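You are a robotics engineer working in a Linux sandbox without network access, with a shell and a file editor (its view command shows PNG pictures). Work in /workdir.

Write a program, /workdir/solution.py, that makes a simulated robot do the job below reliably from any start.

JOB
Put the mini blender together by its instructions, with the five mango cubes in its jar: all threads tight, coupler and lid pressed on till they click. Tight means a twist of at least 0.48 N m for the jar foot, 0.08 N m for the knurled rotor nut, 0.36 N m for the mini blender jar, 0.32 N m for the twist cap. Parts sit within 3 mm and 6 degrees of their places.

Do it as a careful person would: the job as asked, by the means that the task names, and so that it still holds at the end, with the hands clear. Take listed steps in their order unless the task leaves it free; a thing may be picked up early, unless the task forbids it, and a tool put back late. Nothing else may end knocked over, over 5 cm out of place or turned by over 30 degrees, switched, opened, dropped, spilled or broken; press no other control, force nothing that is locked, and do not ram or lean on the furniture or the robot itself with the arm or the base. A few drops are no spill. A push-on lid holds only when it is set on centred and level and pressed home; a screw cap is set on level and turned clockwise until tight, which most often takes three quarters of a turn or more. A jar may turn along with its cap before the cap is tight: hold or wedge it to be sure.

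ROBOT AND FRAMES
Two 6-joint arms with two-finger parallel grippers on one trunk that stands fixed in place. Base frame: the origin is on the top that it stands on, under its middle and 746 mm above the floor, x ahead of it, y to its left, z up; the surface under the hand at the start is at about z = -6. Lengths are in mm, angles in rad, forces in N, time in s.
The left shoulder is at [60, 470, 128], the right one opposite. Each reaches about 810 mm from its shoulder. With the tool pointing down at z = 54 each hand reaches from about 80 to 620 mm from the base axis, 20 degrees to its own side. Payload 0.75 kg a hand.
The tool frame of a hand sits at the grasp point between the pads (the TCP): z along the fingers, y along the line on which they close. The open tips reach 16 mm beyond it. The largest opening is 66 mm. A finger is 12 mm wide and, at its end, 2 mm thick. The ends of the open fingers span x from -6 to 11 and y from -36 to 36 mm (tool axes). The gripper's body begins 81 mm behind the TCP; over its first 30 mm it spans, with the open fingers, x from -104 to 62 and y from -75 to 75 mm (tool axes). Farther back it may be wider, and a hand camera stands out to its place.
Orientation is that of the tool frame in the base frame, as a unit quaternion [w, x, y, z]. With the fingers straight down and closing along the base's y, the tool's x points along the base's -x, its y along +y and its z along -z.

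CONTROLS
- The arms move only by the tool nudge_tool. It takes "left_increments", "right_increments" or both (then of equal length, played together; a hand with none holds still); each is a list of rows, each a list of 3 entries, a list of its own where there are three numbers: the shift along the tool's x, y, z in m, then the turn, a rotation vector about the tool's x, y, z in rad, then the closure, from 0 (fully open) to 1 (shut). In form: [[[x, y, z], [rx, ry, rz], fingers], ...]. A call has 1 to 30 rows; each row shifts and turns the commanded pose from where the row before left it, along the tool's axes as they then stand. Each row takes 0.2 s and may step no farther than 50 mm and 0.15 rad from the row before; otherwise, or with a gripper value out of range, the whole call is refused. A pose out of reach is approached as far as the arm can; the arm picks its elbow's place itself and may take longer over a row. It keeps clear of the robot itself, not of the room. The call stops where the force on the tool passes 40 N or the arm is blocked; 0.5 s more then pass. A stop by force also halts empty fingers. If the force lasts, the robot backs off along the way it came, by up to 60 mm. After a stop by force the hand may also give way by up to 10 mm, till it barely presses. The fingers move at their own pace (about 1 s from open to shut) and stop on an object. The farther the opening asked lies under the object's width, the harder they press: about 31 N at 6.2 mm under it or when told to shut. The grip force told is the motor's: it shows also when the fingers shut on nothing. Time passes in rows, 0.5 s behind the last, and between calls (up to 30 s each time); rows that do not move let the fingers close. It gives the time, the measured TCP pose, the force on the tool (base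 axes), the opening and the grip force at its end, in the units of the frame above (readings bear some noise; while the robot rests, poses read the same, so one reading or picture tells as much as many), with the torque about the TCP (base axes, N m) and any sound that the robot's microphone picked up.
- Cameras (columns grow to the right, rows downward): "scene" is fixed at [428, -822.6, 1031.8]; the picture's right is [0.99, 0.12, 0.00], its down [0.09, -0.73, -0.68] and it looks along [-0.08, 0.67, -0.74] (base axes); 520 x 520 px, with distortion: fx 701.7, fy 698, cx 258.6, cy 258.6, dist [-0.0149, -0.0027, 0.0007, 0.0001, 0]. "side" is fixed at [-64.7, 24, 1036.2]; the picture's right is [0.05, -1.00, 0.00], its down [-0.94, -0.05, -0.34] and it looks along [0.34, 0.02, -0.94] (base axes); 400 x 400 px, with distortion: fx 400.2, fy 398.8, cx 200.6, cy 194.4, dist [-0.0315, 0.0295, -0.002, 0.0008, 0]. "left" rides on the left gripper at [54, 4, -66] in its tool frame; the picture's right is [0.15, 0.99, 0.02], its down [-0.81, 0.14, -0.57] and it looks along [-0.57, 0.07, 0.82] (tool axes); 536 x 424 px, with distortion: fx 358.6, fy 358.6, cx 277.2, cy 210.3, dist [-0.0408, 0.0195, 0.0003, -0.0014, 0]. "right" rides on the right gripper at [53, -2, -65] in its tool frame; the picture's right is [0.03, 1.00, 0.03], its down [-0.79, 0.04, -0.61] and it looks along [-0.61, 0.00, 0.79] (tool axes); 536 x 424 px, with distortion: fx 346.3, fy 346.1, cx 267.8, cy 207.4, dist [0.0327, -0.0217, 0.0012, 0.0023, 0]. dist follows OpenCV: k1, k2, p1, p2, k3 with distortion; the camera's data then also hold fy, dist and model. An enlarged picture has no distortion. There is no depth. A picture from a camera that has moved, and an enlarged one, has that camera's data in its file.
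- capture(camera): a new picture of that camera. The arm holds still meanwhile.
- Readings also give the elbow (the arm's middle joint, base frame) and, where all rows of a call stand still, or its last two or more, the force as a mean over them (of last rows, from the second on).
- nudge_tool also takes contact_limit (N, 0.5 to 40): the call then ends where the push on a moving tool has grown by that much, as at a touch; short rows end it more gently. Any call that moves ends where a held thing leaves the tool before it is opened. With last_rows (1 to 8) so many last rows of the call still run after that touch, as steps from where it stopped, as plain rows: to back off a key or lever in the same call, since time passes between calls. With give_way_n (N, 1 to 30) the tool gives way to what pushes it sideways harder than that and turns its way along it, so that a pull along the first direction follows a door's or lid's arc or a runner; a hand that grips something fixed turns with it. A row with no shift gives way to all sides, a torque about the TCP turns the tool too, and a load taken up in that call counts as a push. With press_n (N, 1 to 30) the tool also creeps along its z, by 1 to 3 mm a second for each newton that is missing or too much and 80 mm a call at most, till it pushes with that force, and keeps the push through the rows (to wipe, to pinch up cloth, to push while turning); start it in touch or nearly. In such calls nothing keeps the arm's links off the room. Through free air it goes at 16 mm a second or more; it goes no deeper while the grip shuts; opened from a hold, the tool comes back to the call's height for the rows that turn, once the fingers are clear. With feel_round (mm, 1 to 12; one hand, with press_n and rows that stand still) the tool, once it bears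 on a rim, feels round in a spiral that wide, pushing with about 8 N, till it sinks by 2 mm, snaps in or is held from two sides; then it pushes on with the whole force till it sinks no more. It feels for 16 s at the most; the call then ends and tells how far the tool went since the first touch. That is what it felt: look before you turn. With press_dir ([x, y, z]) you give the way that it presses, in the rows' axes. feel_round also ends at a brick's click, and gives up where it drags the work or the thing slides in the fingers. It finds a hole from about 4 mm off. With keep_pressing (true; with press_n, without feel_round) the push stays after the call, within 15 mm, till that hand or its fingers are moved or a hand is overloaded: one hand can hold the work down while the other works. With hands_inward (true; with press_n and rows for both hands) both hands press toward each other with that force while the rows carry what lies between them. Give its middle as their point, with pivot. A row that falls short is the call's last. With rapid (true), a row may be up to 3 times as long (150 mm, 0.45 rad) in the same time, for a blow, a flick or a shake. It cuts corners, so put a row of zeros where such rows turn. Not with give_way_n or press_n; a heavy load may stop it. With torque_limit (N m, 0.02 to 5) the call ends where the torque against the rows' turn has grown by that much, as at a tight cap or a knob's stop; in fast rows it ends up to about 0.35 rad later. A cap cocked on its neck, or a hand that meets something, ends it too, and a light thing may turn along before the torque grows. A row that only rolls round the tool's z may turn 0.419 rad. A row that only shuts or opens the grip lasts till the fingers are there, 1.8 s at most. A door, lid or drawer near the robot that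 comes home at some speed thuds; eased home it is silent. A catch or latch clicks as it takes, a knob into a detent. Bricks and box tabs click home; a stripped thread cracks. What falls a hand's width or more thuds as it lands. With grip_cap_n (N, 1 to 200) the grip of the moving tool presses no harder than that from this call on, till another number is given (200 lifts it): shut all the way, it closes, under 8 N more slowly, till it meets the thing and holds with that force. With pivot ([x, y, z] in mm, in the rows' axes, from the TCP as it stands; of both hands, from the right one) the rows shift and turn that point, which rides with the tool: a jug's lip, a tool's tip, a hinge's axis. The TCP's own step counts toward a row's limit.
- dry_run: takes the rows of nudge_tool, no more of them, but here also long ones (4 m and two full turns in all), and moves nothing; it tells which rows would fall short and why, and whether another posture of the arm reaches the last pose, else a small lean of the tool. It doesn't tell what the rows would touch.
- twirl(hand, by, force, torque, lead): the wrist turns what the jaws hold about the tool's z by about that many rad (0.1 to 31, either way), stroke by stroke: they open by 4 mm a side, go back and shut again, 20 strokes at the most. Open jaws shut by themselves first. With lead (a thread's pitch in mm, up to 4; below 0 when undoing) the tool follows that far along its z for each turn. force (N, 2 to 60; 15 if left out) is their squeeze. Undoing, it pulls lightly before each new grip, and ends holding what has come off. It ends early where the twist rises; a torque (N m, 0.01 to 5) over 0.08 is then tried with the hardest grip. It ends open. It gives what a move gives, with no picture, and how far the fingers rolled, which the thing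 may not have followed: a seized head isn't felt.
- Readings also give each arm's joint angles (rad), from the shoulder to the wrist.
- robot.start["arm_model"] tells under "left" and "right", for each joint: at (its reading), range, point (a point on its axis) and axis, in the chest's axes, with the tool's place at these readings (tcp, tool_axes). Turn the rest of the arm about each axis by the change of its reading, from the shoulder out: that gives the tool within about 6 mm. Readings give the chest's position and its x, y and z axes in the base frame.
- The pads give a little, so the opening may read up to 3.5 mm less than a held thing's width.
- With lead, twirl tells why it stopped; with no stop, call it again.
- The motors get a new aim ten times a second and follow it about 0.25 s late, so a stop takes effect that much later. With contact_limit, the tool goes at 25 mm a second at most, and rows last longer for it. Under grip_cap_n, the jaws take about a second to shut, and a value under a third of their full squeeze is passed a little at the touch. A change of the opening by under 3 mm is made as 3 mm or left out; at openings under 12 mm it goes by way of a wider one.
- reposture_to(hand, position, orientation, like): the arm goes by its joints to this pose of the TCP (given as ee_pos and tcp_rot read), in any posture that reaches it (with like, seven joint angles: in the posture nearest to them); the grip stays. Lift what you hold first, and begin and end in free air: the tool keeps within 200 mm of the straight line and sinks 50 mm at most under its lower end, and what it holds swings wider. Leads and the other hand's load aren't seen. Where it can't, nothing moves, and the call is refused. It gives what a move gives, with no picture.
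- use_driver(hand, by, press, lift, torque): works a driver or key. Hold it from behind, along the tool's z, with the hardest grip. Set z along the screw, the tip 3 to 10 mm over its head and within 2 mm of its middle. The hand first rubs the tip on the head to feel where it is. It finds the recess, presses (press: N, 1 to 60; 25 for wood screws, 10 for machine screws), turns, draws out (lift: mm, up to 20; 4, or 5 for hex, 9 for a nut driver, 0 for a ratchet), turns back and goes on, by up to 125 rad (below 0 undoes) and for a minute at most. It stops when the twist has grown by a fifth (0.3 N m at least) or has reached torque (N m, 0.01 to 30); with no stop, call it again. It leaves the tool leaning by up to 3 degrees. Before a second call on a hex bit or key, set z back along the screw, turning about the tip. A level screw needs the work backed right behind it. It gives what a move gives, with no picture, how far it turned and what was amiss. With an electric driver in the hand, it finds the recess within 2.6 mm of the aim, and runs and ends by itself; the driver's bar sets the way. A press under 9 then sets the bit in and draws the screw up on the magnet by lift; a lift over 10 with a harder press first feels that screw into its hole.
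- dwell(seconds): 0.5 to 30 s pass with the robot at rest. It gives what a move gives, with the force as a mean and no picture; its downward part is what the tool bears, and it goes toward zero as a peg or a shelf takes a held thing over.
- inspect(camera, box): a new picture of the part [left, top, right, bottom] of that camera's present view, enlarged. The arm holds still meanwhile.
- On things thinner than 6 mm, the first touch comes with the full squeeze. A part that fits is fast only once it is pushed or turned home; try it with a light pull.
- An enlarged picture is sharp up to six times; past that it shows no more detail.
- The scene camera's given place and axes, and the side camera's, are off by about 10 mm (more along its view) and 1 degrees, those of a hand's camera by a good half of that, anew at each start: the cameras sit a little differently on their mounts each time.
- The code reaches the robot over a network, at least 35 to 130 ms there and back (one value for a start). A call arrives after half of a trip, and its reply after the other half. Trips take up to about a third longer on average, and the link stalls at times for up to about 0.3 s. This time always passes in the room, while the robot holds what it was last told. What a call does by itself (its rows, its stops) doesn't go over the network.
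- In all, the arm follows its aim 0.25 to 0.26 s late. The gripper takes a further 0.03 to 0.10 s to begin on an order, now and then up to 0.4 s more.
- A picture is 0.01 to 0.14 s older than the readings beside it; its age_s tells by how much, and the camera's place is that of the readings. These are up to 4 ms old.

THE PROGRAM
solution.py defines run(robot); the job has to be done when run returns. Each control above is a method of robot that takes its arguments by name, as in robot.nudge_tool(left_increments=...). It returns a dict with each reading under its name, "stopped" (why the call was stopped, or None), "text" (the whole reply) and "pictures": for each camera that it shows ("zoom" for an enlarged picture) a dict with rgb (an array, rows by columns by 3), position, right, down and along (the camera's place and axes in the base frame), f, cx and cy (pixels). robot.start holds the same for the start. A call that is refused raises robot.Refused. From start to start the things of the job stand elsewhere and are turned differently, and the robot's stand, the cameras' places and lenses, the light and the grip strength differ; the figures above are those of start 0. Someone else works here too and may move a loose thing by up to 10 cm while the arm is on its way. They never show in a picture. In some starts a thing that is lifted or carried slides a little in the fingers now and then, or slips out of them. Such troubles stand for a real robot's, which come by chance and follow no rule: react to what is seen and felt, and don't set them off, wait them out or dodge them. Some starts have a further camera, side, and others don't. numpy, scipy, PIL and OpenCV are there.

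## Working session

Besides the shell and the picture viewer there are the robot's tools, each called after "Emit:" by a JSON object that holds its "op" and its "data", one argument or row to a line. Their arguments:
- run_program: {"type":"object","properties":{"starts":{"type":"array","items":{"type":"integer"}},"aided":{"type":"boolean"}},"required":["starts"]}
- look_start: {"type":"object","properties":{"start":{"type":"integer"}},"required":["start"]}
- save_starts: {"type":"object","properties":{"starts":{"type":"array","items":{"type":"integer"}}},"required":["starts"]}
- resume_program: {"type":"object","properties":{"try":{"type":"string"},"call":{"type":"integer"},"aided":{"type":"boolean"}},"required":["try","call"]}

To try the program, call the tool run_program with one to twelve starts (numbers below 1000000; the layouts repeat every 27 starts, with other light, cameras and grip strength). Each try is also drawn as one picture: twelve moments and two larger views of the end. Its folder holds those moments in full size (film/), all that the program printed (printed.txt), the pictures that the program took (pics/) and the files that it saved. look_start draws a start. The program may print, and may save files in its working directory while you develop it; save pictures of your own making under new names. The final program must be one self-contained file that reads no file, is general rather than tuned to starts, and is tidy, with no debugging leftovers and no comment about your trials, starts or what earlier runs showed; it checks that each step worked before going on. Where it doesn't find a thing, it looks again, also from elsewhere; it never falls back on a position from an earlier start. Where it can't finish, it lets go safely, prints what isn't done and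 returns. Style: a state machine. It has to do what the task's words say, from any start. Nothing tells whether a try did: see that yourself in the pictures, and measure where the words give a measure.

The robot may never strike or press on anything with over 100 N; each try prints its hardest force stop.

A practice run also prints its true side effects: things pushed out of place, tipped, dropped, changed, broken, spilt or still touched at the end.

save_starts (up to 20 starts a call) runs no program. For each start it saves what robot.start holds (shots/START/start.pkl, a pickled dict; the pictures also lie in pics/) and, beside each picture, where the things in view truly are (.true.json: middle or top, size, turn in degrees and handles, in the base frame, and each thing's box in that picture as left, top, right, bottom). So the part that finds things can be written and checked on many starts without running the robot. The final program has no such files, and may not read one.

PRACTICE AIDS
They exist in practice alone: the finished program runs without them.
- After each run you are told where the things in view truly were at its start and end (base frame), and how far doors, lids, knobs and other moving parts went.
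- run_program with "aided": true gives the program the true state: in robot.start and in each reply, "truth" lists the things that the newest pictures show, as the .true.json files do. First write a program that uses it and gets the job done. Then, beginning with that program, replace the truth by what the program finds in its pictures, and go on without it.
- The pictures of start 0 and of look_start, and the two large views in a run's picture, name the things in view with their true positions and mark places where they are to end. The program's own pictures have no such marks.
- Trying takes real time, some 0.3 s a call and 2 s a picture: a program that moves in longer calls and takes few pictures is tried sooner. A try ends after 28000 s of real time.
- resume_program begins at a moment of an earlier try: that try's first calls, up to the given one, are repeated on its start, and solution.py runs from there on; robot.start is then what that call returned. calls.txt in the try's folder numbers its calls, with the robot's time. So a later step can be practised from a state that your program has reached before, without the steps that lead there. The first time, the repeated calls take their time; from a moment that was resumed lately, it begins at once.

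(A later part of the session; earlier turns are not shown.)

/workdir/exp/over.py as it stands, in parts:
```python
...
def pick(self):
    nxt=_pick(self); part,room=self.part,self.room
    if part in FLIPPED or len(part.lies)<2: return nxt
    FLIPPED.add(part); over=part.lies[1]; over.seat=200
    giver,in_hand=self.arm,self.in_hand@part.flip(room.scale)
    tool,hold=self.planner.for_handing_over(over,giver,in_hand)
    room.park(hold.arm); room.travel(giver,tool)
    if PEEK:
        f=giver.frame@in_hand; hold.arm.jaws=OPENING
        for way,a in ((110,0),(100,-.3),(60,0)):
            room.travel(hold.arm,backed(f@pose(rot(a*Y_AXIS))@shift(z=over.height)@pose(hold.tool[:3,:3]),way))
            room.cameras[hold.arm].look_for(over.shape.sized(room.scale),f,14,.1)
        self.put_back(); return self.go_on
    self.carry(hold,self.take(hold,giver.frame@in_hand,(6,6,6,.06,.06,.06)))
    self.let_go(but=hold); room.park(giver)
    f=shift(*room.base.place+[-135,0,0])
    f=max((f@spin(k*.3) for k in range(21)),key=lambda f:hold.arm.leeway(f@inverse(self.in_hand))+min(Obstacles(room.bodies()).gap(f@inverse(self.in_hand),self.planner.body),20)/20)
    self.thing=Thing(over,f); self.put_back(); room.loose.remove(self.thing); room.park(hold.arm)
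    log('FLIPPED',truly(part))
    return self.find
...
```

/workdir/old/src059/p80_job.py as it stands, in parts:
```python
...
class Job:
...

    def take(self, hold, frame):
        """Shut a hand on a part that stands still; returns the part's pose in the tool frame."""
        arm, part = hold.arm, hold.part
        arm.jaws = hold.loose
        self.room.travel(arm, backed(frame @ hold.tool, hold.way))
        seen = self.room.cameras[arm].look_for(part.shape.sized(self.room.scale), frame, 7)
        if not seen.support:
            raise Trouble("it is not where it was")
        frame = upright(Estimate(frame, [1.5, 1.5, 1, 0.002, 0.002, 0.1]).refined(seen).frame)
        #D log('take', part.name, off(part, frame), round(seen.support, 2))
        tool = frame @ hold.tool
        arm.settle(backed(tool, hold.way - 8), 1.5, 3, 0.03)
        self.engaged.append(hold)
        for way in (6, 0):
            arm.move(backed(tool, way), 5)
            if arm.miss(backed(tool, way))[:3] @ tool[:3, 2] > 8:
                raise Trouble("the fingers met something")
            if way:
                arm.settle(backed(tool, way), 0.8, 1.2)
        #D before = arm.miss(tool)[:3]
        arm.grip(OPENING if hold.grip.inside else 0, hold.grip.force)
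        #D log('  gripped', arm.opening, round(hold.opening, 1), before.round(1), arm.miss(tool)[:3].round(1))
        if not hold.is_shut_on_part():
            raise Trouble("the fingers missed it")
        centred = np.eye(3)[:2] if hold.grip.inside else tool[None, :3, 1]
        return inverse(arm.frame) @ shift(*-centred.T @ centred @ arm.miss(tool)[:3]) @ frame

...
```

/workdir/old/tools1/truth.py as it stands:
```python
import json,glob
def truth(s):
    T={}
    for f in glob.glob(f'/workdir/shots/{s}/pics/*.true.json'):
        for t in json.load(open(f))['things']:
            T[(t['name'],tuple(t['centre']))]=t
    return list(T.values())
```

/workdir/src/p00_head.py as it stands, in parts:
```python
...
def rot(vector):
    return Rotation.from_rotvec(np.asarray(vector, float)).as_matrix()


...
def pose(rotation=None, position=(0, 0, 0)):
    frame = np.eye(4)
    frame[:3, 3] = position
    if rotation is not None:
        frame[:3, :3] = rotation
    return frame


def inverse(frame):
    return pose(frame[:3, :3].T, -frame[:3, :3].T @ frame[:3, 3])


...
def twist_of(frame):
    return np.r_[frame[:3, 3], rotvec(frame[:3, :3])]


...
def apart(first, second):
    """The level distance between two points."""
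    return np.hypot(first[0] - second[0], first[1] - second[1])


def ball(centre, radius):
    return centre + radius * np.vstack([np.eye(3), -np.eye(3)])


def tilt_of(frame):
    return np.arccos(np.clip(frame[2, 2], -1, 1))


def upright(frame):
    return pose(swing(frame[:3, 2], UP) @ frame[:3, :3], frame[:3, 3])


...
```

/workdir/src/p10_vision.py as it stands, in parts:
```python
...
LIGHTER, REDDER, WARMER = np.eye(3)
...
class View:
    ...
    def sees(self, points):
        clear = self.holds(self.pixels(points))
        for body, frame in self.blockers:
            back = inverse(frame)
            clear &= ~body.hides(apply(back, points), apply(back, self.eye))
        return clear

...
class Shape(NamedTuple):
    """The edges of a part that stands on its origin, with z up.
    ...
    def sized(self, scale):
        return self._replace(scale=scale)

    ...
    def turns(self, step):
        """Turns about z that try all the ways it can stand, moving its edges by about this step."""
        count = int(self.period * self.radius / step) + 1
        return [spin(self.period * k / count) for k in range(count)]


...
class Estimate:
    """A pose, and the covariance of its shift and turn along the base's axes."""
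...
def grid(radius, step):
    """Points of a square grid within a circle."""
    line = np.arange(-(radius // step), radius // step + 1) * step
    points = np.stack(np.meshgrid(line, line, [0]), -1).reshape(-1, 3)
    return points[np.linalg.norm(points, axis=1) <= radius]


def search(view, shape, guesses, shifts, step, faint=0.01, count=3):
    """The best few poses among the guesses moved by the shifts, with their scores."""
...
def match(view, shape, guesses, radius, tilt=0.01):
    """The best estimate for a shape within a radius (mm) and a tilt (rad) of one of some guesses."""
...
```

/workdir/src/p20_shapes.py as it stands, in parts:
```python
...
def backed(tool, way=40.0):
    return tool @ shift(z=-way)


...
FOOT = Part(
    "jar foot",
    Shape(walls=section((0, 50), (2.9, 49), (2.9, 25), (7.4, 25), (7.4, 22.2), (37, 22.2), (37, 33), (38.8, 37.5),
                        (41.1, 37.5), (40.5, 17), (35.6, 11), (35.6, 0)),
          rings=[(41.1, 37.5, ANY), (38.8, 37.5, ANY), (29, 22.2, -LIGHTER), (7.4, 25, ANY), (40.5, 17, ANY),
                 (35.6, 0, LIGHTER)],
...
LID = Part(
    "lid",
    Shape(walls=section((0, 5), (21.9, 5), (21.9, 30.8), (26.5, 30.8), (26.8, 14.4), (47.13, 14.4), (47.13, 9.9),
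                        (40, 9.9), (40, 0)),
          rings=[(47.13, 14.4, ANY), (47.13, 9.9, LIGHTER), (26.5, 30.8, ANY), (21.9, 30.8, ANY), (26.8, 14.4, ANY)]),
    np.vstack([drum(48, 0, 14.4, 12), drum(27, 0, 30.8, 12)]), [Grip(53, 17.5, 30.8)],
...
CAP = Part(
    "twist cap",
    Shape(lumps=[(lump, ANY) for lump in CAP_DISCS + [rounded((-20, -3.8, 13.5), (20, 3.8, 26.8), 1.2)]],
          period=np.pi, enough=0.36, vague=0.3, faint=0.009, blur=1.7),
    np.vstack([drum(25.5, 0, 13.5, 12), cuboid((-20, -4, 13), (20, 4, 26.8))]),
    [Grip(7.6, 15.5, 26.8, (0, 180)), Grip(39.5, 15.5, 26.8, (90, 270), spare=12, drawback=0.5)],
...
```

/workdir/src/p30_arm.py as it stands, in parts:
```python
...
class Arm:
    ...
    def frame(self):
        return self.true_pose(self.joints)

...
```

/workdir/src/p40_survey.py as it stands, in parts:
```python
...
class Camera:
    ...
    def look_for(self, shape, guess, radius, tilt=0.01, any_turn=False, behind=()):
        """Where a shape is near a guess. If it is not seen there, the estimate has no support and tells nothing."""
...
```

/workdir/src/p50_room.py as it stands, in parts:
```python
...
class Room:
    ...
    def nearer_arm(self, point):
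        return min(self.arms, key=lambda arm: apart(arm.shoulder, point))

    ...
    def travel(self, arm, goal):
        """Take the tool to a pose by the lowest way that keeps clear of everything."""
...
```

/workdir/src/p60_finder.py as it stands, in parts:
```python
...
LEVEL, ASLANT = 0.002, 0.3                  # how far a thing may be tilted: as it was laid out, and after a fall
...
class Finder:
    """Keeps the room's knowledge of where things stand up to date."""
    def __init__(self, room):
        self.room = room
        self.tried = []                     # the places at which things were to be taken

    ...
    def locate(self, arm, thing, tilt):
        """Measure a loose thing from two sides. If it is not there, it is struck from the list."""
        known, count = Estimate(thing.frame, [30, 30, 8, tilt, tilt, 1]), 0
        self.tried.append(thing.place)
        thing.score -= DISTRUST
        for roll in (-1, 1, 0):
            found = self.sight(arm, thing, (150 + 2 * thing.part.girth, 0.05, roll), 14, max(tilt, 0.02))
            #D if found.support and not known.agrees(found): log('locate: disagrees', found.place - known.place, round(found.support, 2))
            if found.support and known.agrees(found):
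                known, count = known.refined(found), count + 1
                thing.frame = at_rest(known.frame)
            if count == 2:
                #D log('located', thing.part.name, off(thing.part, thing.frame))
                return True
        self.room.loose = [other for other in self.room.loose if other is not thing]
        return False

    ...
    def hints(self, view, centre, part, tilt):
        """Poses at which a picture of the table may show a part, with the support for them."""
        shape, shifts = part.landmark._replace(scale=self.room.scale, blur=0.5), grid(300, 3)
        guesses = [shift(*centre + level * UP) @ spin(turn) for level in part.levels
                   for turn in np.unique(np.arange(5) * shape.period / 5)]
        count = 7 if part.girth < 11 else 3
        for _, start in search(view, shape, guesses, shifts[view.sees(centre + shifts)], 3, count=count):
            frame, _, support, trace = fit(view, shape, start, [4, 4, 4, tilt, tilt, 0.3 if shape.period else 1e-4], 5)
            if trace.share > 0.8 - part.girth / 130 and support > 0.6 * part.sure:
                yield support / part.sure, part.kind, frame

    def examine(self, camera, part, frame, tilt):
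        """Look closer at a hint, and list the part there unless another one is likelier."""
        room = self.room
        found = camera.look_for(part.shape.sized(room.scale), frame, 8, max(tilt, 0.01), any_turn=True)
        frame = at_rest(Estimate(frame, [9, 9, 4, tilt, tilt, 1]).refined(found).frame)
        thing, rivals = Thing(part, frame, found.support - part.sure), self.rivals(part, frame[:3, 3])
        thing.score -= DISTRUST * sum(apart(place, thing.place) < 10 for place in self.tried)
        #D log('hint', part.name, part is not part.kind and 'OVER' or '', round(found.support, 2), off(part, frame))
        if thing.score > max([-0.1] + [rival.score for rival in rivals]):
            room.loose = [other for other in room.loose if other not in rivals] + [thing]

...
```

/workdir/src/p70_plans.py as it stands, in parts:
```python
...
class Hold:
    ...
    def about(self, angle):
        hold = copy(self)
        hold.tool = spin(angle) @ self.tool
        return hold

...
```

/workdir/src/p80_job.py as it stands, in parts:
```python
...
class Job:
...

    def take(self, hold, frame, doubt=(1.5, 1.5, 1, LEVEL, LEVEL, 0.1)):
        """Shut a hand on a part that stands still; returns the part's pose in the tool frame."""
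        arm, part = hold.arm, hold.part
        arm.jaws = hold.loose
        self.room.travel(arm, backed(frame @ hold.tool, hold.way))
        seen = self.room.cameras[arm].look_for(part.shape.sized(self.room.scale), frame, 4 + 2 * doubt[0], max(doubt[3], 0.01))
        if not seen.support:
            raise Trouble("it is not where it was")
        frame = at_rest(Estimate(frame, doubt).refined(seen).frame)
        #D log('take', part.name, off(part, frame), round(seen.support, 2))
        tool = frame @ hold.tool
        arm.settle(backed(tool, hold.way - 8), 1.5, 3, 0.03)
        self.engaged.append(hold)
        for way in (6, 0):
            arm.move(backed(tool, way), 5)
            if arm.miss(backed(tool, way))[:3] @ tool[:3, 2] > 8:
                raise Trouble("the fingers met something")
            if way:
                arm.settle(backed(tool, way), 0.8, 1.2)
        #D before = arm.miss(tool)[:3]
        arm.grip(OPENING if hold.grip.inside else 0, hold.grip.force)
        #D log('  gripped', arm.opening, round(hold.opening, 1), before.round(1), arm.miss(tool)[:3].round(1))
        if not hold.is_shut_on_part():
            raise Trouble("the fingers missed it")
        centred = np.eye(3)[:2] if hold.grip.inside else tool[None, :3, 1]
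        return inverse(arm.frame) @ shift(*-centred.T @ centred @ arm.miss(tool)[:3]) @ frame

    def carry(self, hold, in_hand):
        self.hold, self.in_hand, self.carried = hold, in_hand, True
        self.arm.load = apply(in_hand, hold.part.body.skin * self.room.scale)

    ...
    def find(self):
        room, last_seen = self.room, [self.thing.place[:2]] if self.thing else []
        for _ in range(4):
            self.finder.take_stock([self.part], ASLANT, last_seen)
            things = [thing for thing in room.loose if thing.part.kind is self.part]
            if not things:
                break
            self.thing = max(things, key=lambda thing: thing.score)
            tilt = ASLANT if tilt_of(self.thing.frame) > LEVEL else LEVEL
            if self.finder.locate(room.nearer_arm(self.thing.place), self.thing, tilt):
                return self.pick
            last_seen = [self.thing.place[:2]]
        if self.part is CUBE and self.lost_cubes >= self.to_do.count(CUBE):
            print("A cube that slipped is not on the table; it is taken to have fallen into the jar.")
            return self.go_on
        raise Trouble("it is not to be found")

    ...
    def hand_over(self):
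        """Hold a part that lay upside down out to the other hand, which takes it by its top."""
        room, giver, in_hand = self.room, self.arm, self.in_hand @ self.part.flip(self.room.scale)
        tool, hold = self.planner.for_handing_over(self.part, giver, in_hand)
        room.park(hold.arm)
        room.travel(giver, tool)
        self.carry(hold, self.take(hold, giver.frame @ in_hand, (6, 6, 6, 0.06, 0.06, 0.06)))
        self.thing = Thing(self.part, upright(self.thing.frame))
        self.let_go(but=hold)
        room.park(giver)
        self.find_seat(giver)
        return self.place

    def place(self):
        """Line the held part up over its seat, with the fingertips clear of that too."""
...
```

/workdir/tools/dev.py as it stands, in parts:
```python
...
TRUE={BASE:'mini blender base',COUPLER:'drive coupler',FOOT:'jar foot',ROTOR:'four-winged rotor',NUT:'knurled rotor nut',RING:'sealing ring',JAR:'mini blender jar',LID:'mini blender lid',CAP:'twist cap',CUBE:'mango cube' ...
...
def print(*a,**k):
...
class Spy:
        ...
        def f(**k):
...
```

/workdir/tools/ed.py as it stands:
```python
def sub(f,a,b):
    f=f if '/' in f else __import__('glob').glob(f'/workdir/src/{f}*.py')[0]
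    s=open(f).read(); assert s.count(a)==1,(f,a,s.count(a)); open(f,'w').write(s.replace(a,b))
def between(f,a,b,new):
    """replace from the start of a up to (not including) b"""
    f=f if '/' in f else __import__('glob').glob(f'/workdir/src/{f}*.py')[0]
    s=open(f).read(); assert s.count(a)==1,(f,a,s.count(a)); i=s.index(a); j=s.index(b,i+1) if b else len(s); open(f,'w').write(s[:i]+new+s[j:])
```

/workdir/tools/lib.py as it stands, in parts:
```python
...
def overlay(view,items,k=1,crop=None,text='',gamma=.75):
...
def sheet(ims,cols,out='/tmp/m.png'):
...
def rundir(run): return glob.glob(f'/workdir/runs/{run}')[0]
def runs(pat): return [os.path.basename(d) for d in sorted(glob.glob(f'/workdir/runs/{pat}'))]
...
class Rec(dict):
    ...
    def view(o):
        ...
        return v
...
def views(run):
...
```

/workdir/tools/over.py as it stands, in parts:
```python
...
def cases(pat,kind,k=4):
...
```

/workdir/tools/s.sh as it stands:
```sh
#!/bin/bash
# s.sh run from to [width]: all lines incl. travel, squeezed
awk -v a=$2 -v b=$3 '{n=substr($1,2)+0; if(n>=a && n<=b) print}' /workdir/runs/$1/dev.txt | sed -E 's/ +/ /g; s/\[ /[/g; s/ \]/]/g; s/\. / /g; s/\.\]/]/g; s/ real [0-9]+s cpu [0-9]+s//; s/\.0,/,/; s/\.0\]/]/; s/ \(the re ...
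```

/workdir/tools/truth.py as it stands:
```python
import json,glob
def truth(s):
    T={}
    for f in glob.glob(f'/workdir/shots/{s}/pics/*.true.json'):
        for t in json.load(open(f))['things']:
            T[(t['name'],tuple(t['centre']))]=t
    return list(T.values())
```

Emit:
{"op": "run_program", "data": {
  "starts": [0,5,12],
  "aided": true
}}

```text
start 0: the program ran to its end; ended at 6074 s after 3547 calls; force stops 0; side effects: none; picture: runs/062_start0/film.png
truly, at the start (base frame, mm): mini blender base middle [422.0, 70.0, 44.0], turned 29.0 degrees; four-winged rotor middle [278.0, 427.0, 6.0], turned -37.0 degrees; sealing ring middle [397.0, 428.0, 24.0], turned 96.0 degrees; mango cube middle [245.0, -271.0, 17.0], turned 174.0 degrees; mango cube middle [261.0, -228.0, 17.0], turned -22.0 degrees; mango cube middle [324.0, -269.0, 17.0], turned -99.0 degrees; mango cube middle [320.0, -225.0, 17.0], turned 128.0 degrees; mango cube middle [175.0, -216.0, 5.0], turned -157.0 degrees; drive coupler middle [233.0, 281.0, 6.0], turned 69.0 degrees; jar foot middle [385.0, 316.0, 24.0], turned 12.0 degrees; knurled rotor nut middle [267.0, 364.0, 6.0], turned -156.0 degrees; mini blender jar middle [442.0, -147.0, 65.0], turned -53.0 degrees; mini blender lid middle [290.0, -126.0, 14.0], turned -42.0 degrees; twist cap middle [440.0, -245.0, 12.0], turned -26.0 degrees; small fruit board middle [310.0, -244.0, 2.0], turned 91.0 degrees; blender jar tray middle [358.0, -182.0, 1.0], turned -89.0 degrees
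truly, at the end (base frame, mm): 
coupler, place: the arm does not reach its seat this way
rotor nut, find: it is not to be found
lid, find: it is not to be found
lid, find: it is not to be found
lid, find: it is not to be found
lid, find: it is not to be found
lid, find: it is not to be found
lid, find: it is not to be found
lid, find: it is not to be found
lid, find: it is not to be found
lid, find: it is not to be found
Not done: lid, twist cap

start 5: the program ran to its end; ended at 3686 s after 2053 calls; force stops 0; side effects: none; picture: runs/062_start5/film.png
truly, at the start (base frame, mm): mini blender base middle [353.0, 67.0, 43.0], turned -34.0 degrees; four-winged rotor middle [258.0, 418.0, 6.0], turned -77.0 degrees; sealing ring middle [405.0, 414.0, 25.0], turned -80.0 degrees; mango cube middle [292.0, 325.0, 9.0], turned 36.0 degrees; mango cube middle [409.0, -270.0, 16.0], turned 19.0 degrees; mango cube middle [367.0, -223.0, 16.0], turned 30.0 degrees; mango cube middle [362.0, -277.0, 16.0], turned 114.0 degrees; mango cube middle [220.0, -314.0, 5.0], turned 29.0 degrees; drive coupler middle [233.0, 288.0, 6.0], turned 5.0 degrees; jar foot middle [428.0, 300.0, 24.0], turned 7.0 degrees; knurled rotor nut middle [427.0, -237.0, 14.0], turned 168.0 degrees; mini blender jar middle [463.0, -123.0, 65.0], turned -178.0 degrees; mini blender lid middle [331.0, -143.0, 14.0], turned 45.0 degrees; twist cap middle [502.0, -247.0, 12.0], turned 164.0 degrees; blender jar tray middle [398.0, -189.0, 1.0], turned -80.0 degrees; small fruit board middle [363.0, -256.0, 2.0], turned -84.0 degrees
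truly, at the end (base frame, mm): mini blender base middle [342.0, 66.0, 43.0], turned -44.0 degrees; four-winged rotor middle [342.0, 66.0, 117.0], turned -120.0 degrees; sealing ring middle [405.0, 414.0, 25.0], turned -80.0 degrees; mango cube middle [292.0, 326.0, 9.0], turned 36.0 degrees; mango cube middle [409.0, -270.0, 16.0], turned 19.0 degrees; mango cube middle [367.0, -223.0, 16.0], turned 30.0 degrees; mango cube middle [362.0, -277.0, 16.0], turned 114.0 degrees; mango cube middle [220.0, -314.0, 5.0], turned 29.0 degrees; drive coupler middle [342.0, 66.0, 89.0], turned -65.0 degrees; jar foot middle [342.0, 66.0, 107.0], turned -145.0 degrees; knurled rotor nut middle [342.0, 66.0, 140.0], turned 126.0 degrees; mini blender jar middle [360.0, 59.0, 177.0], turned -19.0 degrees; mini blender lid middle [342.0, 66.0, 249.0], turned -115.0 degrees; twist cap middle [342.0, 66.0, 269.0], turned -173.0 degrees; ripe mango bottle middle [327.0, -587.0, 66.0], turned 1.0 degrees; blender parts tray middle [331.0, 348.0, 8.0], turned -84.0 degrees
coupler, hand_over: it is not where it was
coupler, hand_over: it is not where it was
coupler, hand_over: it is not where it was
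coupler, hand_over: it is not where it was
coupler, hand_over: it is not where it was
coupler, lower: it does not go in
jar foot, pick: stopped in row 7 (left hand): the held thing left the tool; the commanded pose is now the measured one
rotor, lower: it does not go in
lid, find: it is not to be found
lid, find: it is not to be found
twist cap, pick: there is no clear way
twist cap, place: the arm does not reach its seat this way
The blender is together.

start 12: the program ran to its end; ended at 2480 s after 1133 calls; force stops 0; side effects: none; picture: runs/062_start12/film.png
truly, at the start (base frame, mm): mini blender base middle [289.0, -16.0, 44.0], turned 40.0 degrees; four-winged rotor middle [255.0, 375.0, 7.0], turned 170.0 degrees; sealing ring middle [397.0, 340.0, 25.0], turned 73.0 degrees; mango cube middle [54.0, -282.0, 17.0], turned -8.0 degrees; mango cube middle [88.0, -232.0, 17.0], turned 155.0 degrees; mango cube middle [111.0, -285.0, 17.0], turned 147.0 degrees; mango cube middle [141.0, -248.0, 17.0], turned -75.0 degrees; mango cube middle [176.0, -286.0, 17.0], turned 128.0 degrees; drive coupler middle [213.0, 253.0, 6.0], turned -86.0 degrees; jar foot middle [353.0, 240.0, 24.0], turned -158.0 degrees; knurled rotor nut middle [266.0, 298.0, 7.0], turned 82.0 degrees; mini blender jar middle [282.0, -219.0, 65.0], turned -117.0 degrees; mini blender lid middle [128.0, -151.0, 14.0], turned 64.0 degrees; twist cap middle [234.0, -325.0, 12.0], turned -125.0 degrees; blender parts tray middle [307.0, 301.0, 9.0], turned -103.0 degrees; blender jar tray middle [182.0, -234.0, 1.0], turned -109.0 degrees
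truly, at the end (base frame, mm): mini blender base middle [281.0, -14.0, 44.0], turned 33.0 degrees; four-winged rotor middle [281.0, -15.0, 118.0], turned -85.0 degrees; sealing ring middle [397.0, 340.0, 25.0], turned 73.0 degrees; mango cube middle [55.0, -282.0, 17.0], turned -8.0 degrees; mango cube middle [89.0, -232.0, 17.0], turned 155.0 degrees; mango cube middle [111.0, -285.0, 17.0], turned 147.0 degrees; mango cube middle [141.0, -248.0, 17.0], turned -75.0 degrees; mango cube middle [176.0, -286.0, 17.0], turned 128.0 degrees; drive coupler middle [281.0, -14.0, 90.0], turned 135.0 degrees; jar foot middle [281.0, -14.0, 108.0], turned 107.0 degrees; knurled rotor nut middle [281.0, -14.0, 141.0], turned 17.0 degrees; mini blender jar middle [265.0, -4.0, 178.0], turned 147.0 degrees; mini blender lid middle [281.0, -14.0, 251.0], turned -119.0 degrees; twist cap middle [281.0, -14.0, 270.0], turned -155.0 degrees; blender parts tray middle [307.0, 301.0, 9.0], turned -103.0 degrees; blender jar tray middle [182.0, -234.0, 1.0], turned -109.0 degrees
rotor nut, pick: there is no clear way
twist cap, pick: there is no clear way
The blender is together.
```

```bash
cd /workdir && for r in 062_start0 062_start5 062_start12; do echo $r; grep -h "FLIPPED" runs/$r/dev.txt | cut -c1-70; grep "hint lid" runs/$r/dev.txt | sed -E 's/ +/ /g' | sed -n 2,9p | cut -c1-100; done; n=$(grep 'no clear way' runs/062_start12/dev.txt | head -1 | sed -E 's/\[([0-9]+)\].*/\1/'); tools/s.sh 062_start12 $((n-18)) $((n+4)) 150; grep -h "unseen.*coupler\|take coupler\|hand over" runs/062_start5/dev.txt | head -22 | cut -c1-90
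```

```text
062_start0
[109] FLIPPED TRUE [-135.    -1.   -88.2] yaw 164 tilt 180 base yaw 29
[263] FLIPPED TRUE [-136.   -1.  -90.] yaw -132 tilt 180 base yaw 29 t
[415] FLIPPED TRUE [-135.     3.  -116.2] yaw -76 tilt 180 base yaw 29
[742] FLIPPED TRUE [-139.     1.  -132.6] yaw -153 tilt 180 base yaw 2
[2317] FLIPPED TRUE [-134.     2.  -241.5] yaw -43 tilt 177 base yaw 2
[2320] hint lid 0.6 at [297.3 70.4 1.6] off [12.3 -1.6 7.6]
[2321] hint lid OVER 0.0 at [298.2 67.9 -2.8] off [13.2 -4.1 3.2]
[2322] hint lid 0.0 at [304.1 74.4 5.7] off [19.1 2.4 11.7]
[2323] hint lid OVER 0.0 at [304.1 74.4 5.7] off [19.1 2.4 11.7]
[2324] hint lid 0.0 at [294.3 76.5 2.7] off [9.3 4.5 8.7]
[2325] hint lid OVER 0.0 at [294.3 76.5 2.7] off [9.3 4.5 8.7]
[2326] hint lid 0.0 at [289. 78.4 3.3] off [4. 6.4 9.3]
[2327] hint lid OVER 0.0 at [289. 78.4 3.3] off [4. 6.4 9.3]
062_start5
[148] FLIPPED TRUE [-137.    -3.   -86.9] yaw -84 tilt 180 base yaw -3
[503] FLIPPED TRUE [-136.    -3.  -114.6] yaw -79 tilt 180 base yaw -3
[674] FLIPPED TRUE [-137.     0.  -130.6] yaw 58 tilt 180 base yaw -34
[1433] FLIPPED TRUE [-137.     2.  -238.5] yaw 8 tilt 180 base yaw -42
[1436] hint lid 0.0 at [206.8 79. 2.3] off [-1.2 11. 8.3]
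[1437] hint lid OVER 0.0 at [206.8 79. 2.3] off [-1.2 11. 8.3]
[1438] hint lid 0.0 at [202. 74. 6.4] off [-6. 6. 12.4]
[1439] hint lid OVER 0.0 at [202. 74. 6.4] off [-6. 6. 12.4]
[1442] hint lid 0.0 at [205. 68.7 4.8] off [-3. 0.7 10.8]
[1443] hint lid OVER 0.85 at [205.8 68.6 -1.9] off [-2.2 0.6 4.1]
[1444] hint lid 0.0 at [198.6 64.9 4.9] off [-9.4 -3.1 10.9]
[1445] hint lid OVER 0.0 at [198.6 64.9 4.9] off [-9.4 -3.1 10.9]
062_start12
[128] FLIPPED TRUE [-134.    -1.   -88.1] yaw -120 tilt 180 base yaw 4
[274] FLIPPED TRUE [-136.    -2.   -90.4] yaw 175 tilt 180 base yaw 40
[427] FLIPPED TRUE [-136.     1.  -114.6] yaw 53 tilt 180 base yaw 33 
[550] FLIPPED TRUE [-135.    -1.  -132.1] yaw 58 tilt 180 base yaw 33 
[814] FLIPPED TRUE [-138.   -1. -241.] yaw 162 tilt 180 base yaw 33 ti
[72] hint lid 0.85 at [ 126.9 -150.4 -2.4] off [-1.1 0.6 -0.4]
[817] hint lid 0.0 at [142.1 -15.5 -0. ] off [-0.9 -0.5 5.5]
[818] hint lid OVER 0.8 at [141.7 -15.7 -5.5] off [-1.3 -0.7 0. ]
[823] hint lid 0.0 at [148.2 -16.8 0.4] off [ 5.2 -1.8 5.9]
[824] hint lid OVER 0.0 at [148.2 -16.8 0.4] off [ 5.2 -1.8 5.9]
[825] hint lid 0.0 at [144.1 -19.7 6.3] off [ 1.1 -4.7 11.8]
[826] hint lid OVER 0.0 at [144.1 -19.7 6.3] off [ 1.1 -4.7 11.8]
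[827] hint lid 0.0 at [146.6 -20.7 3.7] off [ 3.6 -5.7 9.2]
[578] unseen left rotor nut 0.21
[578] face left [-81.11 77.97 25.75] 330 [0 0] [0.1 0 0 0]
[578] travel left [-56.64 199.09 245] level 400 spare -2 gap 26 12
[581] hint rotor nut 0.75 at [146.1 -15.7 -1.7] off [-2.9 0.3 3.8]
[582] hint rotor nut OVER 0.88 at [145.2 -14.4 -2.8] off [-3.8 1.6 2.7]
[583] hint rotor nut 0.76 at [146.9 -16.8 -3] off [-2.1 -0.8 2.5]
[584] hint rotor nut OVER 0.87 at [146 -15.5 -4.2] off [-3 0.5 1.3]
[585] unseen left rotor nut 0.25
[585] hint rotor nut 0.0 at [-79.1 115.3 1] off [-228.1 131.3 6.5]
[586] unseen left rotor nut 0.21
[586] hint rotor nut OVER 0.0 at [-79.1 115.3 1] off [-228.1 131.3 6.5]
[587] unseen left rotor nut 0.53
[587] hint rotor nut 0.0 at [133.2 0.1 0.3] off [-15.8 16.1 5.8]
[588] hint rotor nut OVER 0.87 at [144.4 -13.5 -1.9] off [-4.6 2.5 3.6]
[588] face left [-81.11 77.97 25.75] 330 [0.22 1.5] [-0 0 0 0]
[588] travel left [-162.13 150.47 252.72] level 400 spare -6 gap 24 26
[591] hint rotor nut 0.75 at [145 -15.2 0.5] off [-4 0.8 6]
[592] hint rotor nut OVER 0.93 at [143.2 -14.1 -0.7] off [-5.8 1.9 4.8]
[592] face right [143.24 -14.13 12.01] 169.0 [0.05 -1] [0.2 0 0.6 0]
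[592] travel right [128.12 -47.66 69.25] level 0 spare 4 gap 25 23
[594] face right [149.2 -15.78 5.43] 169.0 [0.05 1] [-0 -0.4 0 0]
[594] travel right [153.53 -47.41 65.5] level 0 spare 4 gap 25 10
[596] located rotor nut at [148.4 -17.1 -5.2] off [-0.6 -1.1 0.3]
[596] == rotor nut:pick sim 1350s
[596] plan rotor nut right lean 0.0 merit 0.4
[596] face left [283.1 -16.2 137.48] 280 [0.8 0] [-0 -0.4 -0.3 0]
[596] travel left [275.48 171.85 209.99] level 400 spare -43 gap -13 44
[596] !! rotor nut, pick: there is no clear way
[596] == rotor nut:recover sim 1350s
[596] == rotor nut:find sim 1350s
[596] face right [148.41 -17.09 7.53] 169.0 [0.05 -1] [-0 0 0 -0.15]
[596] travel right [129.88 -20.38 45.88] level 400 spare -3 gap 27 43
[600] face right [149.95 -16.96 4.87] 169.0 [0.05 1] [-0 -0.4 0 0]
[600] travel right [154.22 -48.61 64.95] level 400 spare -4 gap 26 43
[109] take coupler at [232.3 287.1   0.5] off [-0.7 -0.9  2.5] 0.9
[122] plan hand over -0.5 0.25 11.030618441647817
[128] take coupler at [270.1  -0.2 544.8] off [-3.9 10.8 17.3] 0.67
[151]    unseen left coupler 0.49
[160] take coupler at [213.9  62.9  -3. ] off [-2.1 -1.1  3. ] 0.93
[166] plan hand over -0.3 0.31 11.205069730794914
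[171]    unseen right coupler 0.51
[175] plan hand over 0.3 0.3 11.20454712925977
[180]    unseen right coupler 0.53
[185] plan hand over 0.3 0.3 11.20454712925977
[190]    unseen right coupler 0.48
[210] take coupler at [213.1  63.   -3.1] off [-0.9 -1.   2.9] 0.93
[220] plan hand over 0.3 0.3 11.439612418466902
[226]    unseen right coupler 0.53
[231] plan hand over 0.3 0.3 11.439612418466902
[236]    unseen right coupler 0.55
[241] plan hand over -0.3 0.31 11.440082651746984
[246] take coupler at [268.8   0.5 550. ] off [-7.2 12.5 18.5] 0.63
[313] take coupler at [212.4  65.1  -2.9] off [-1.6 -0.9  3.1] 0.82
[366] plan hand over 0.6 0.25 45.54447091133336
[473] plan hand over 0.6 0.3 7.830432227263982
[548] plan hand over 0.4 0.3 9.80919343835945
```

```bash
cd /workdir && tail -4 runs/062_start0/dev.txt | cut -c1-200; tail -3 runs/062_start0/calls.txt | cut -c1-200; ls runs/062_start0/pics | wc -l; ls runs/062_start0/film; du -sh runs; df -h . | tail -1; cat > /tmp/t2.py <<'E'
exec(open('/workdir/tools/lib.py').read())
ims=[]
for run,ns in (('062_start5',(171,180,226,246,1435,1437,1443)),('062_start12',(818,))):
  for o in views(run):
    if o.n in ns:
        items=[(h[1].shape,h[2]) for h in o.hints] if o.kind=='scan' else [(o.sh,o.found.frame)]
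        ims.append(cv2.resize(overlay(o.view,items,2,None,''),(450,356),interpolation=cv2.INTER_AREA))
sheet(ims,4)
E
python3 /tmp/t2.py
```

```text
[3545] == lid:finish sim 6060s real 7324s cpu 2334s
[3545] travel left [309.9 400.1 298. ] level 0 spare 49 gap 79 18
[3546] travel right [ 309.9 -399.9  298. ] level 0 spare 73 gap 103 18
[3547] !! Not done: lid, twist cap
3545 6064.4 s inspect
3546 6069.6 s nudge_tool
3547 6074.1 s nudge_tool
5030
00_0s.png
01_106s.png
02_232s.png
03_562s.png
04_967s.png
05_1484s.png
06_2049s.png
07_2796s.png
08_3449s.png
09_4247s.png
10_4961s.png
11_6074s.png
13G	runs
/dev/vda        252G   15G   68G  18% /
```

View /tmp/m.png

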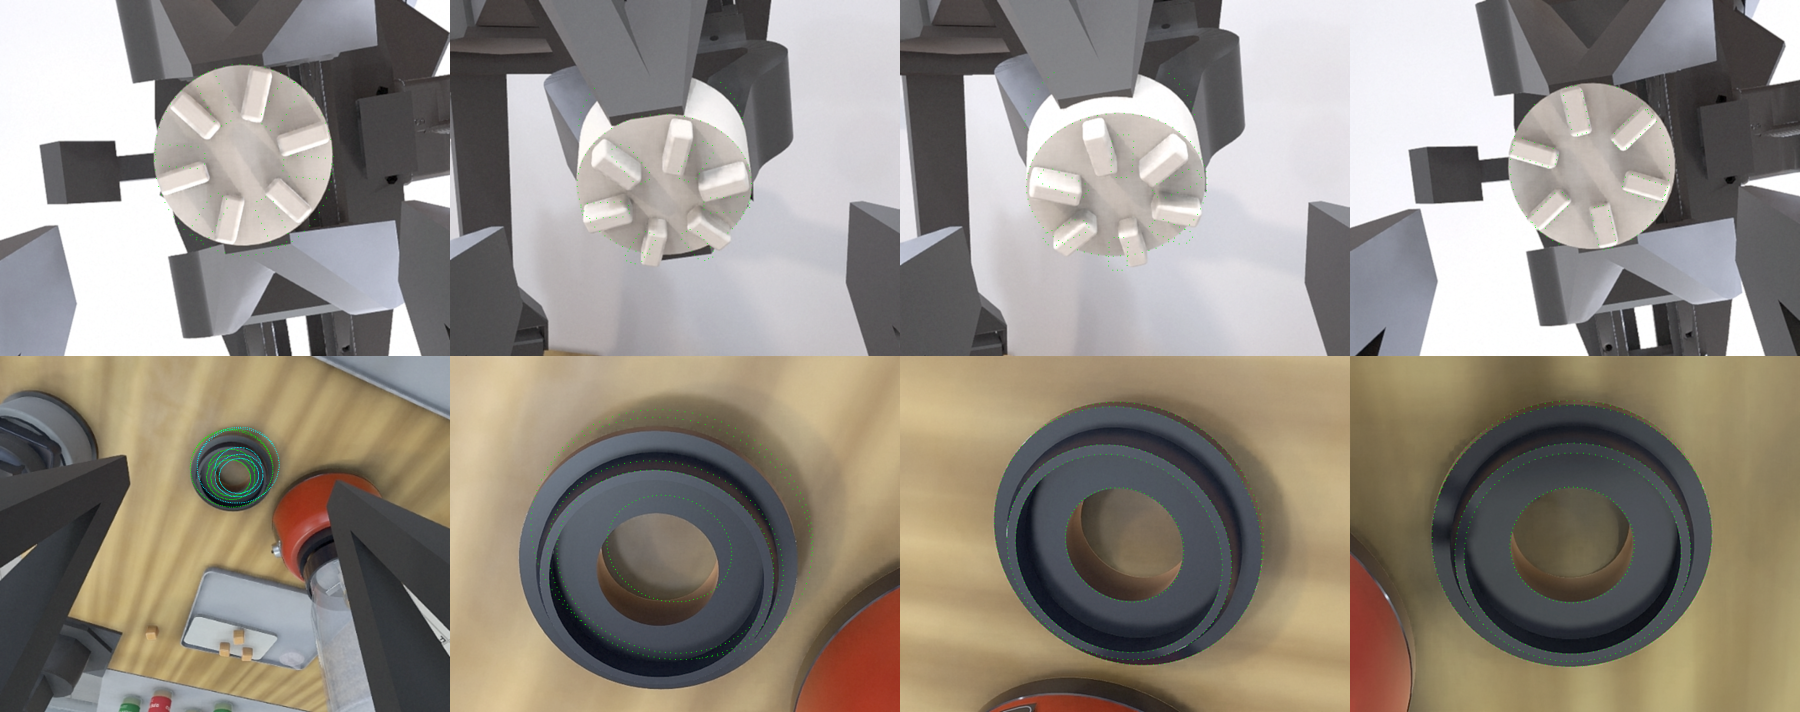

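```bash
cd /workdir && python3 - <<'E'
exec(open('/workdir/tools/ed.py').read())
sub('p80','''    def take(self, hold, frame, doubt=(1.5, 1.5, 1, LEVEL, LEVEL, 0.1)):''','''    def take(self, hold, frame):''')
sub('p80','''frame, 4 + 2 * doubt[0], max(doubt[3], 0.01))''','''frame, 7)''')
sub('p80','''Estimate(frame, doubt)''','''Estimate(frame, [1.5, 1.5, 1, LEVEL, LEVEL, 0.1])''')
sub('p80','''        self.carry(hold, self.take(hold, giver.frame @ in_hand, (6, 6, 6, 0.06, 0.06, 0.06)))
''','''        frame = giver.frame @ in_hand
        room.travel(hold.arm, backed(frame @ hold.tool, hold.way + 20))
        seen = room.cameras[hold.arm].look_for(self.part.shape.sized(room.scale), frame, 14, 0.06, any_turn=True)
        hold = hold.about(twist_of(inverse(seen.frame) @ frame)[5])
        self.carry(hold, self.take(hold, seen.frame))
''')
sub('p80','''            tilt = ASLANT if tilt_of(self.thing.frame) > LEVEL else LEVEL
            if self.finder.locate(room.nearer_arm(self.thing.place), self.thing, tilt):
                return self.pick
            last_seen = [self.thing.place[:2]]
''','''            tilt = ASLANT if tilt_of(thing.frame) > LEVEL else LEVEL
            last_seen = [thing.place[:2]] if thing.score > 0 else last_seen
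            if self.finder.locate(room.nearer_arm(thing.place), thing, tilt):
                self.thing = thing
                return self.pick
''')
sub('p80','''            self.thing = max(things, key=lambda thing: thing.score)''','''            thing = max(things, key=lambda other: other.score)''')
sub('p60','''        self.tried = []                     # the places at which things were to be taken''','''        self.tried = []                     # the parts that were to be taken, with their places''')
sub('p60','''self.tried.append(thing.place)''','''self.tried.append((thing.part, thing.place))''')
sub('p60','''sum(apart(place, thing.place) < 10 for place in self.tried)''','''sum(other is part and apart(place, thing.place) < 10 for other, place in self.tried)''')
sub('p60','''        count = 7 if part.girth < 11 else 3
        for _, start in search(view, shape, guesses, shifts[view.sees(centre + shifts)], 3, count=count):''','''        shifts = shifts[view.sees(centre + shifts) & (centre[0] + shifts[:, 0] > -20)]      # not behind the trunk
        for _, start in search(view, shape, guesses, shifts, 3, count=7 if part.girth < 11 else 3):''')
s=open('/workdir/exp/over.py').read()
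s=s.replace("    self.carry(hold,self.take(hold,giver.frame@in_hand,(6,6,6,.06,.06,.06)))\n","""    f=giver.frame@in_hand; room.travel(hold.arm,backed(f@hold.tool,hold.way+20))
    self.carry(hold,self.take(hold,room.cameras[hold.arm].look_for(over.shape.sized(room.scale),f,14,.06).frame))
""")
open('/workdir/exp/over.py','w').write(s)
E
cat > /tmp/t5.py <<'E'
exec(open('/workdir/tools/lib.py').read())
S={}
for run in runs('06[012]*'):
    for o in views(run):
        if o.kind=='scan' and o.part and o.state=='find' and len(o.part.lies)>1:
            t=o.truth.get(TRUE[o.part])
            if t and t['tilt']>120: S.setdefault(o.part,[]).append((o,np.array(t['centre'],float)))
def recall(part,lie,n=14):
    C=[]
    for o,c in S[part][::max(1,len(S[part])//45)]:
        v=o.view
        if v.sees(ball(c,part.girth)).all(): C.append((o,v,c))
    out=[]
    for o,v,c in C[::max(1,len(C)//n)]:
        F=Finder(types.SimpleNamespace(scale=o.scale))
        H=list(F.hints(v,o.centre,lie,ASLANT))
        out.append(min([(round(apart(h[2][:3,3],c)),round(h[0]*lie.sure,2).item()) for h in H],default=(99,0)))
    builtins.print(part.name,' '.join(f'{a}:{b}' for a,b in out))
for part in S: recall(part,part.lies[1])
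for rings in ([(47.13,18.5,LIGHTER),(21,20.9,-LIGHTER)],[(47.13,18.5,LIGHTER),(21,20.9,-WARMER)]):
    lie=copy(LID.lies[1]); lie.landmark=Shape(rings=rings); lie.levels=(3,); recall(LID,lie)
for part in S:
    lie=copy(part.lies[1]); lie.levels=(0,6); recall(part,lie)
E
python3 /tmp/t5.py
```

```text
jar foot 2:0.63 2:0.52 10:0.62 2:0.54 7:0.56 99:0 10:0.92 8:0.73 2:0.56 5:0.52 9:0.64 10:0.94 7:0.54 99:0 5:0.47 3:0.46 6:0.5 2:0.86 7:0.5 11:0.48 7:0.55 4:0.92 11:0.91 8:0.56 2:0.94
coupler 4:0.92 4:0.95 6:0.92 4:0.96 232:0.58 4:0.89 4:0.95 6:0.93 3:0.94 345:0.47 1:0.93 1:0.94 1:0.91 2:0.82 4:0.9 3:0.94
rotor nut 1:0.79 1:0.85 3:0.84 2:0.75 145:0.55 4:0.85 10:0.58 5:0.69 2:0.71 3:0.85 195:0.49 10:0.77 300:0.47 12:0.86 10:0.81 3:0.75 6:0.85
rotor 2:0.83 0:0.91 4:0.75 2:0.88 3:0.74 3:0.87 5:0.8 4:0.75 191:0.48 3:0.84 1:0.9 4:0.8 1:0.91 4:0.72 3:0.87 4:0.76 4:0.76 99:0 4:0.92 6:0.84 9:0.92 99:0 10:0.93 9:0.84 1:0.71 3:0.94 3:0.97
lid 8:0.45 99:0 11:0.69 10:0.49 99:0 12:0.48 10:0.46 99:0 12:0.46 10:0.48 99:0 12:0.5 99:0 17:0.46 1:0.76 99:0 99:0 3:0.65 99:0 99:0
lid 13:0.5 99:0 11:0.7 9:0.46 17:0.48 5:0.5 6:0.49 15:0.49 11:0.69 15:0.48 19:0.48 11:0.72 13:0.59 18:0.5 1:0.65 3:0.49 99:0 2:0.73 4:0.51 99:0
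lid 10:0.49 12:0.56 12:0.82 11:0.52 99:0 12:0.82 11:0.49 13:0.56 12:0.82 12:0.6 11:0.47 12:0.85 10:0.48 12:0.55 0:0.71 2:0.68 99:0 3:0.82 2:0.66 99:0
jar foot 1:0.64 2:0.57 7:0.66 7:0.52 7:0.56 99:0 3:0.51 6:0.49 1:0.75 5:0.52 7:0.64 8:0.54 7:0.54 99:0 140:0.51 3:0.46 6:0.5 99:0 7:0.66 11:0.48 4:0.95 4:0.92 11:0.91 6:0.49 2:0.94
coupler 4:0.92 4:0.95 3:0.91 6:0.98 225:0.54 4:0.89 4:0.94 3:0.92 6:0.93 340:0.56 0:0.93 1:0.91 0:0.92 3:0.8 4:0.9 2:0.95
rotor nut 0:0.54 2:0.86 3:0.89 2:0.75 136:0.58 2:0.87 5:0.65 2:0.76 2:0.71 3:0.85 195:0.49 10:0.77 377:0.47 12:0.86 10:0.81 3:0.75 2:0.85
rotor 2:0.84 1:0.93 1:0.78 2:0.88 1:0.75 1:0.87 3:0.78 4:0.75 187:0.47 2:0.87 1:0.9 2:0.84 1:0.91 2:0.73 2:0.89 3:0.77 2:0.77 282:0.48 4:0.96 6:0.84 9:0.92 99:0 10:0.92 9:0.84 5:0.71 3:0.94 2:0.97
lid 8:0.45 99:0 11:0.69 10:0.49 99:0 99:0 10:0.46 99:0 11:0.46 10:0.48 99:0 11:0.67 99:0 99:0 0:0.76 99:0 99:0 2:0.64 99:0 99:0
```

```bash
cd /workdir && cat > /tmp/t2.py <<'E'
exec(open('/workdir/tools/lib.py').read())
ims=[]
V=views('062_start0')
W=[o for o in V if o.kind is LID.lies[1] and o.n>2317 and apart(o.guess[:3,3],(290,72))<25]
builtins.print([(o.n,round(o.found.support,2).item()) for o in W[:30]])
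for o in [o for o in V if o.n==2319]+W[:12:2]:
        items=[] if o.kind=='scan' else [(o.sh,o.found.frame)]
        ims.append(cv2.resize(overlay(o.view,items,2,None,''),(450,356),interpolation=cv2.INTER_AREA))
ims.append(cv2.resize(np.array(Image.open(rundir('062_start0')+'/film/11_6074s.png').convert('RGB')),(450,356)))
sheet(ims,4)
E
python3 /tmp/t2.py
```

```text
[(2321, 0.48), (2323, 0.47), (2325, 0.49), (2327, 0.48), (2331, 0.89), (2333, 0.89), (2335, 0.88), (2337, 0.89), (2342, 0.53), (2344, 0.48), (2346, 0.5), (2353, 0.51), (2360, 0.47), (2362, 0.4), (2371, 0.5), (2373, 0.49), (2375, 0.46), (2379, 0.79), (2381, 0.43), (2383, 0.42), (2385, 0.41), (2389, 0.83), (2391, 0.49), (2393, 0.48), (2435, 0.52), (2439, 0.46), (2444, 0.9), (2446, 0.9), (2451, 0.85), (2453, 0.47)]
```

View /tmp/m.png

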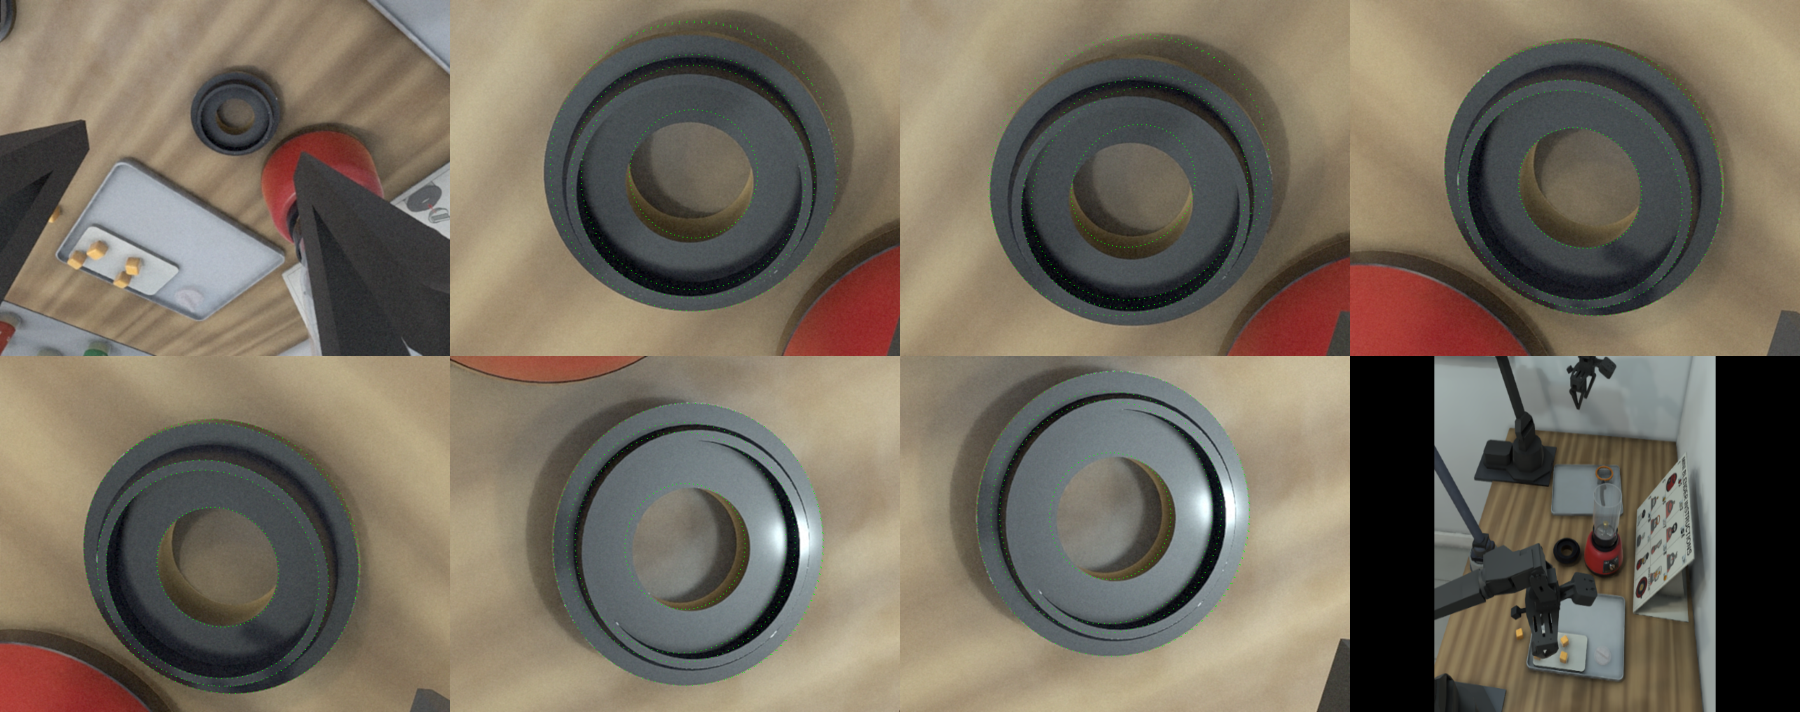

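```bash
cd /workdir && grep "hint lid OVER 0.8" runs/062_start0/dev.txt | head -2; grep -c "located lid" runs/062_start0/dev.txt; cat > /tmp/t6.py <<'E'
__name__='x'
exec(open('/workdir/tools/over.py').read())
for kind,pat in ((LID,'062*'),(FOOT,'060*'),(CAP,'062*')):
    C=[(o,o.view) for o in cases(pat,kind,8) if o.args[0]==8]
    for rad in (8,14,20):
        t0=time.process_time(); R=[]
        for o,v in C:
            sh=kind.lies[1].shape.sized(o.scale)
            R.append(match(v,sh,[upright(o.guess)@pose(rot(w))@t for w in grid(.3,.21) for t in sh.turns(max(3,rad/4))],rad,.3).support)
        builtins.print(kind.name,rad,np.round(R,2),round((time.process_time()-t0)/len(C),1))
E
python3 /tmp/t6.py
```

```text
[2331] hint lid OVER 0.89 at [296.6  70.5  -5. ] off [11.6 -1.5  1. ]
[2333] hint lid OVER 0.89 at [296.8  70.5  -5.4] off [11.8 -1.5  0.6]
1
lid 8 [0.56 0.48 0.51 0.52 0.48 0.49 0.9  0.89 0.8  0.37 0.92 0.84 0.46 0.84 0.85 0.46 0.86 0.44 0.83 0.85 0.82 0.48 0.57 0.82] 0.7
lid 14 [0.48 0.47 0.54 0.52 0.53 0.53 0.9  0.9  0.8  0.36 0.92 0.84 0.49 0.84 0.85 0.46 0.4  0.44 0.4  0.86 0.41 0.5  0.5  0.42] 0.7
lid 20 [0.56 0.46 0.44 0.5  0.53 0.54 0.9  0.9  0.8  0.38 0.92 0.42 0.5  0.43 0.85 0.46 0.42 0.44 0.41 0.39 0.41 0.87 0.42 0.43] 0.8
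jar foot 8 [0.85 0.86 0.86 0.61 0.87 0.74 0.76 0.75 0.78 0.93 0.64] 0.6
jar foot 14 [0.86 0.86 0.86 0.86 0.87 0.74 0.76 0.75 0.78 0.93 0.93] 0.7
jar foot 20 [0.86 0.86 0.86 0.86 0.87 0.73 0.76 0.75 0.82 0.93 0.93] 0.7Traceback (most recent call last):
  File "/tmp/t6.py", line 10, in <module>
    builtins.print(kind.name,rad,np.round(R,2),round((time.process_time()-t0)/len(C),1))
                                                     ~~~~~~~~~~~~~~~~~~~~~~~~^~~~~~~
ZeroDivisionError: float division by zero
```

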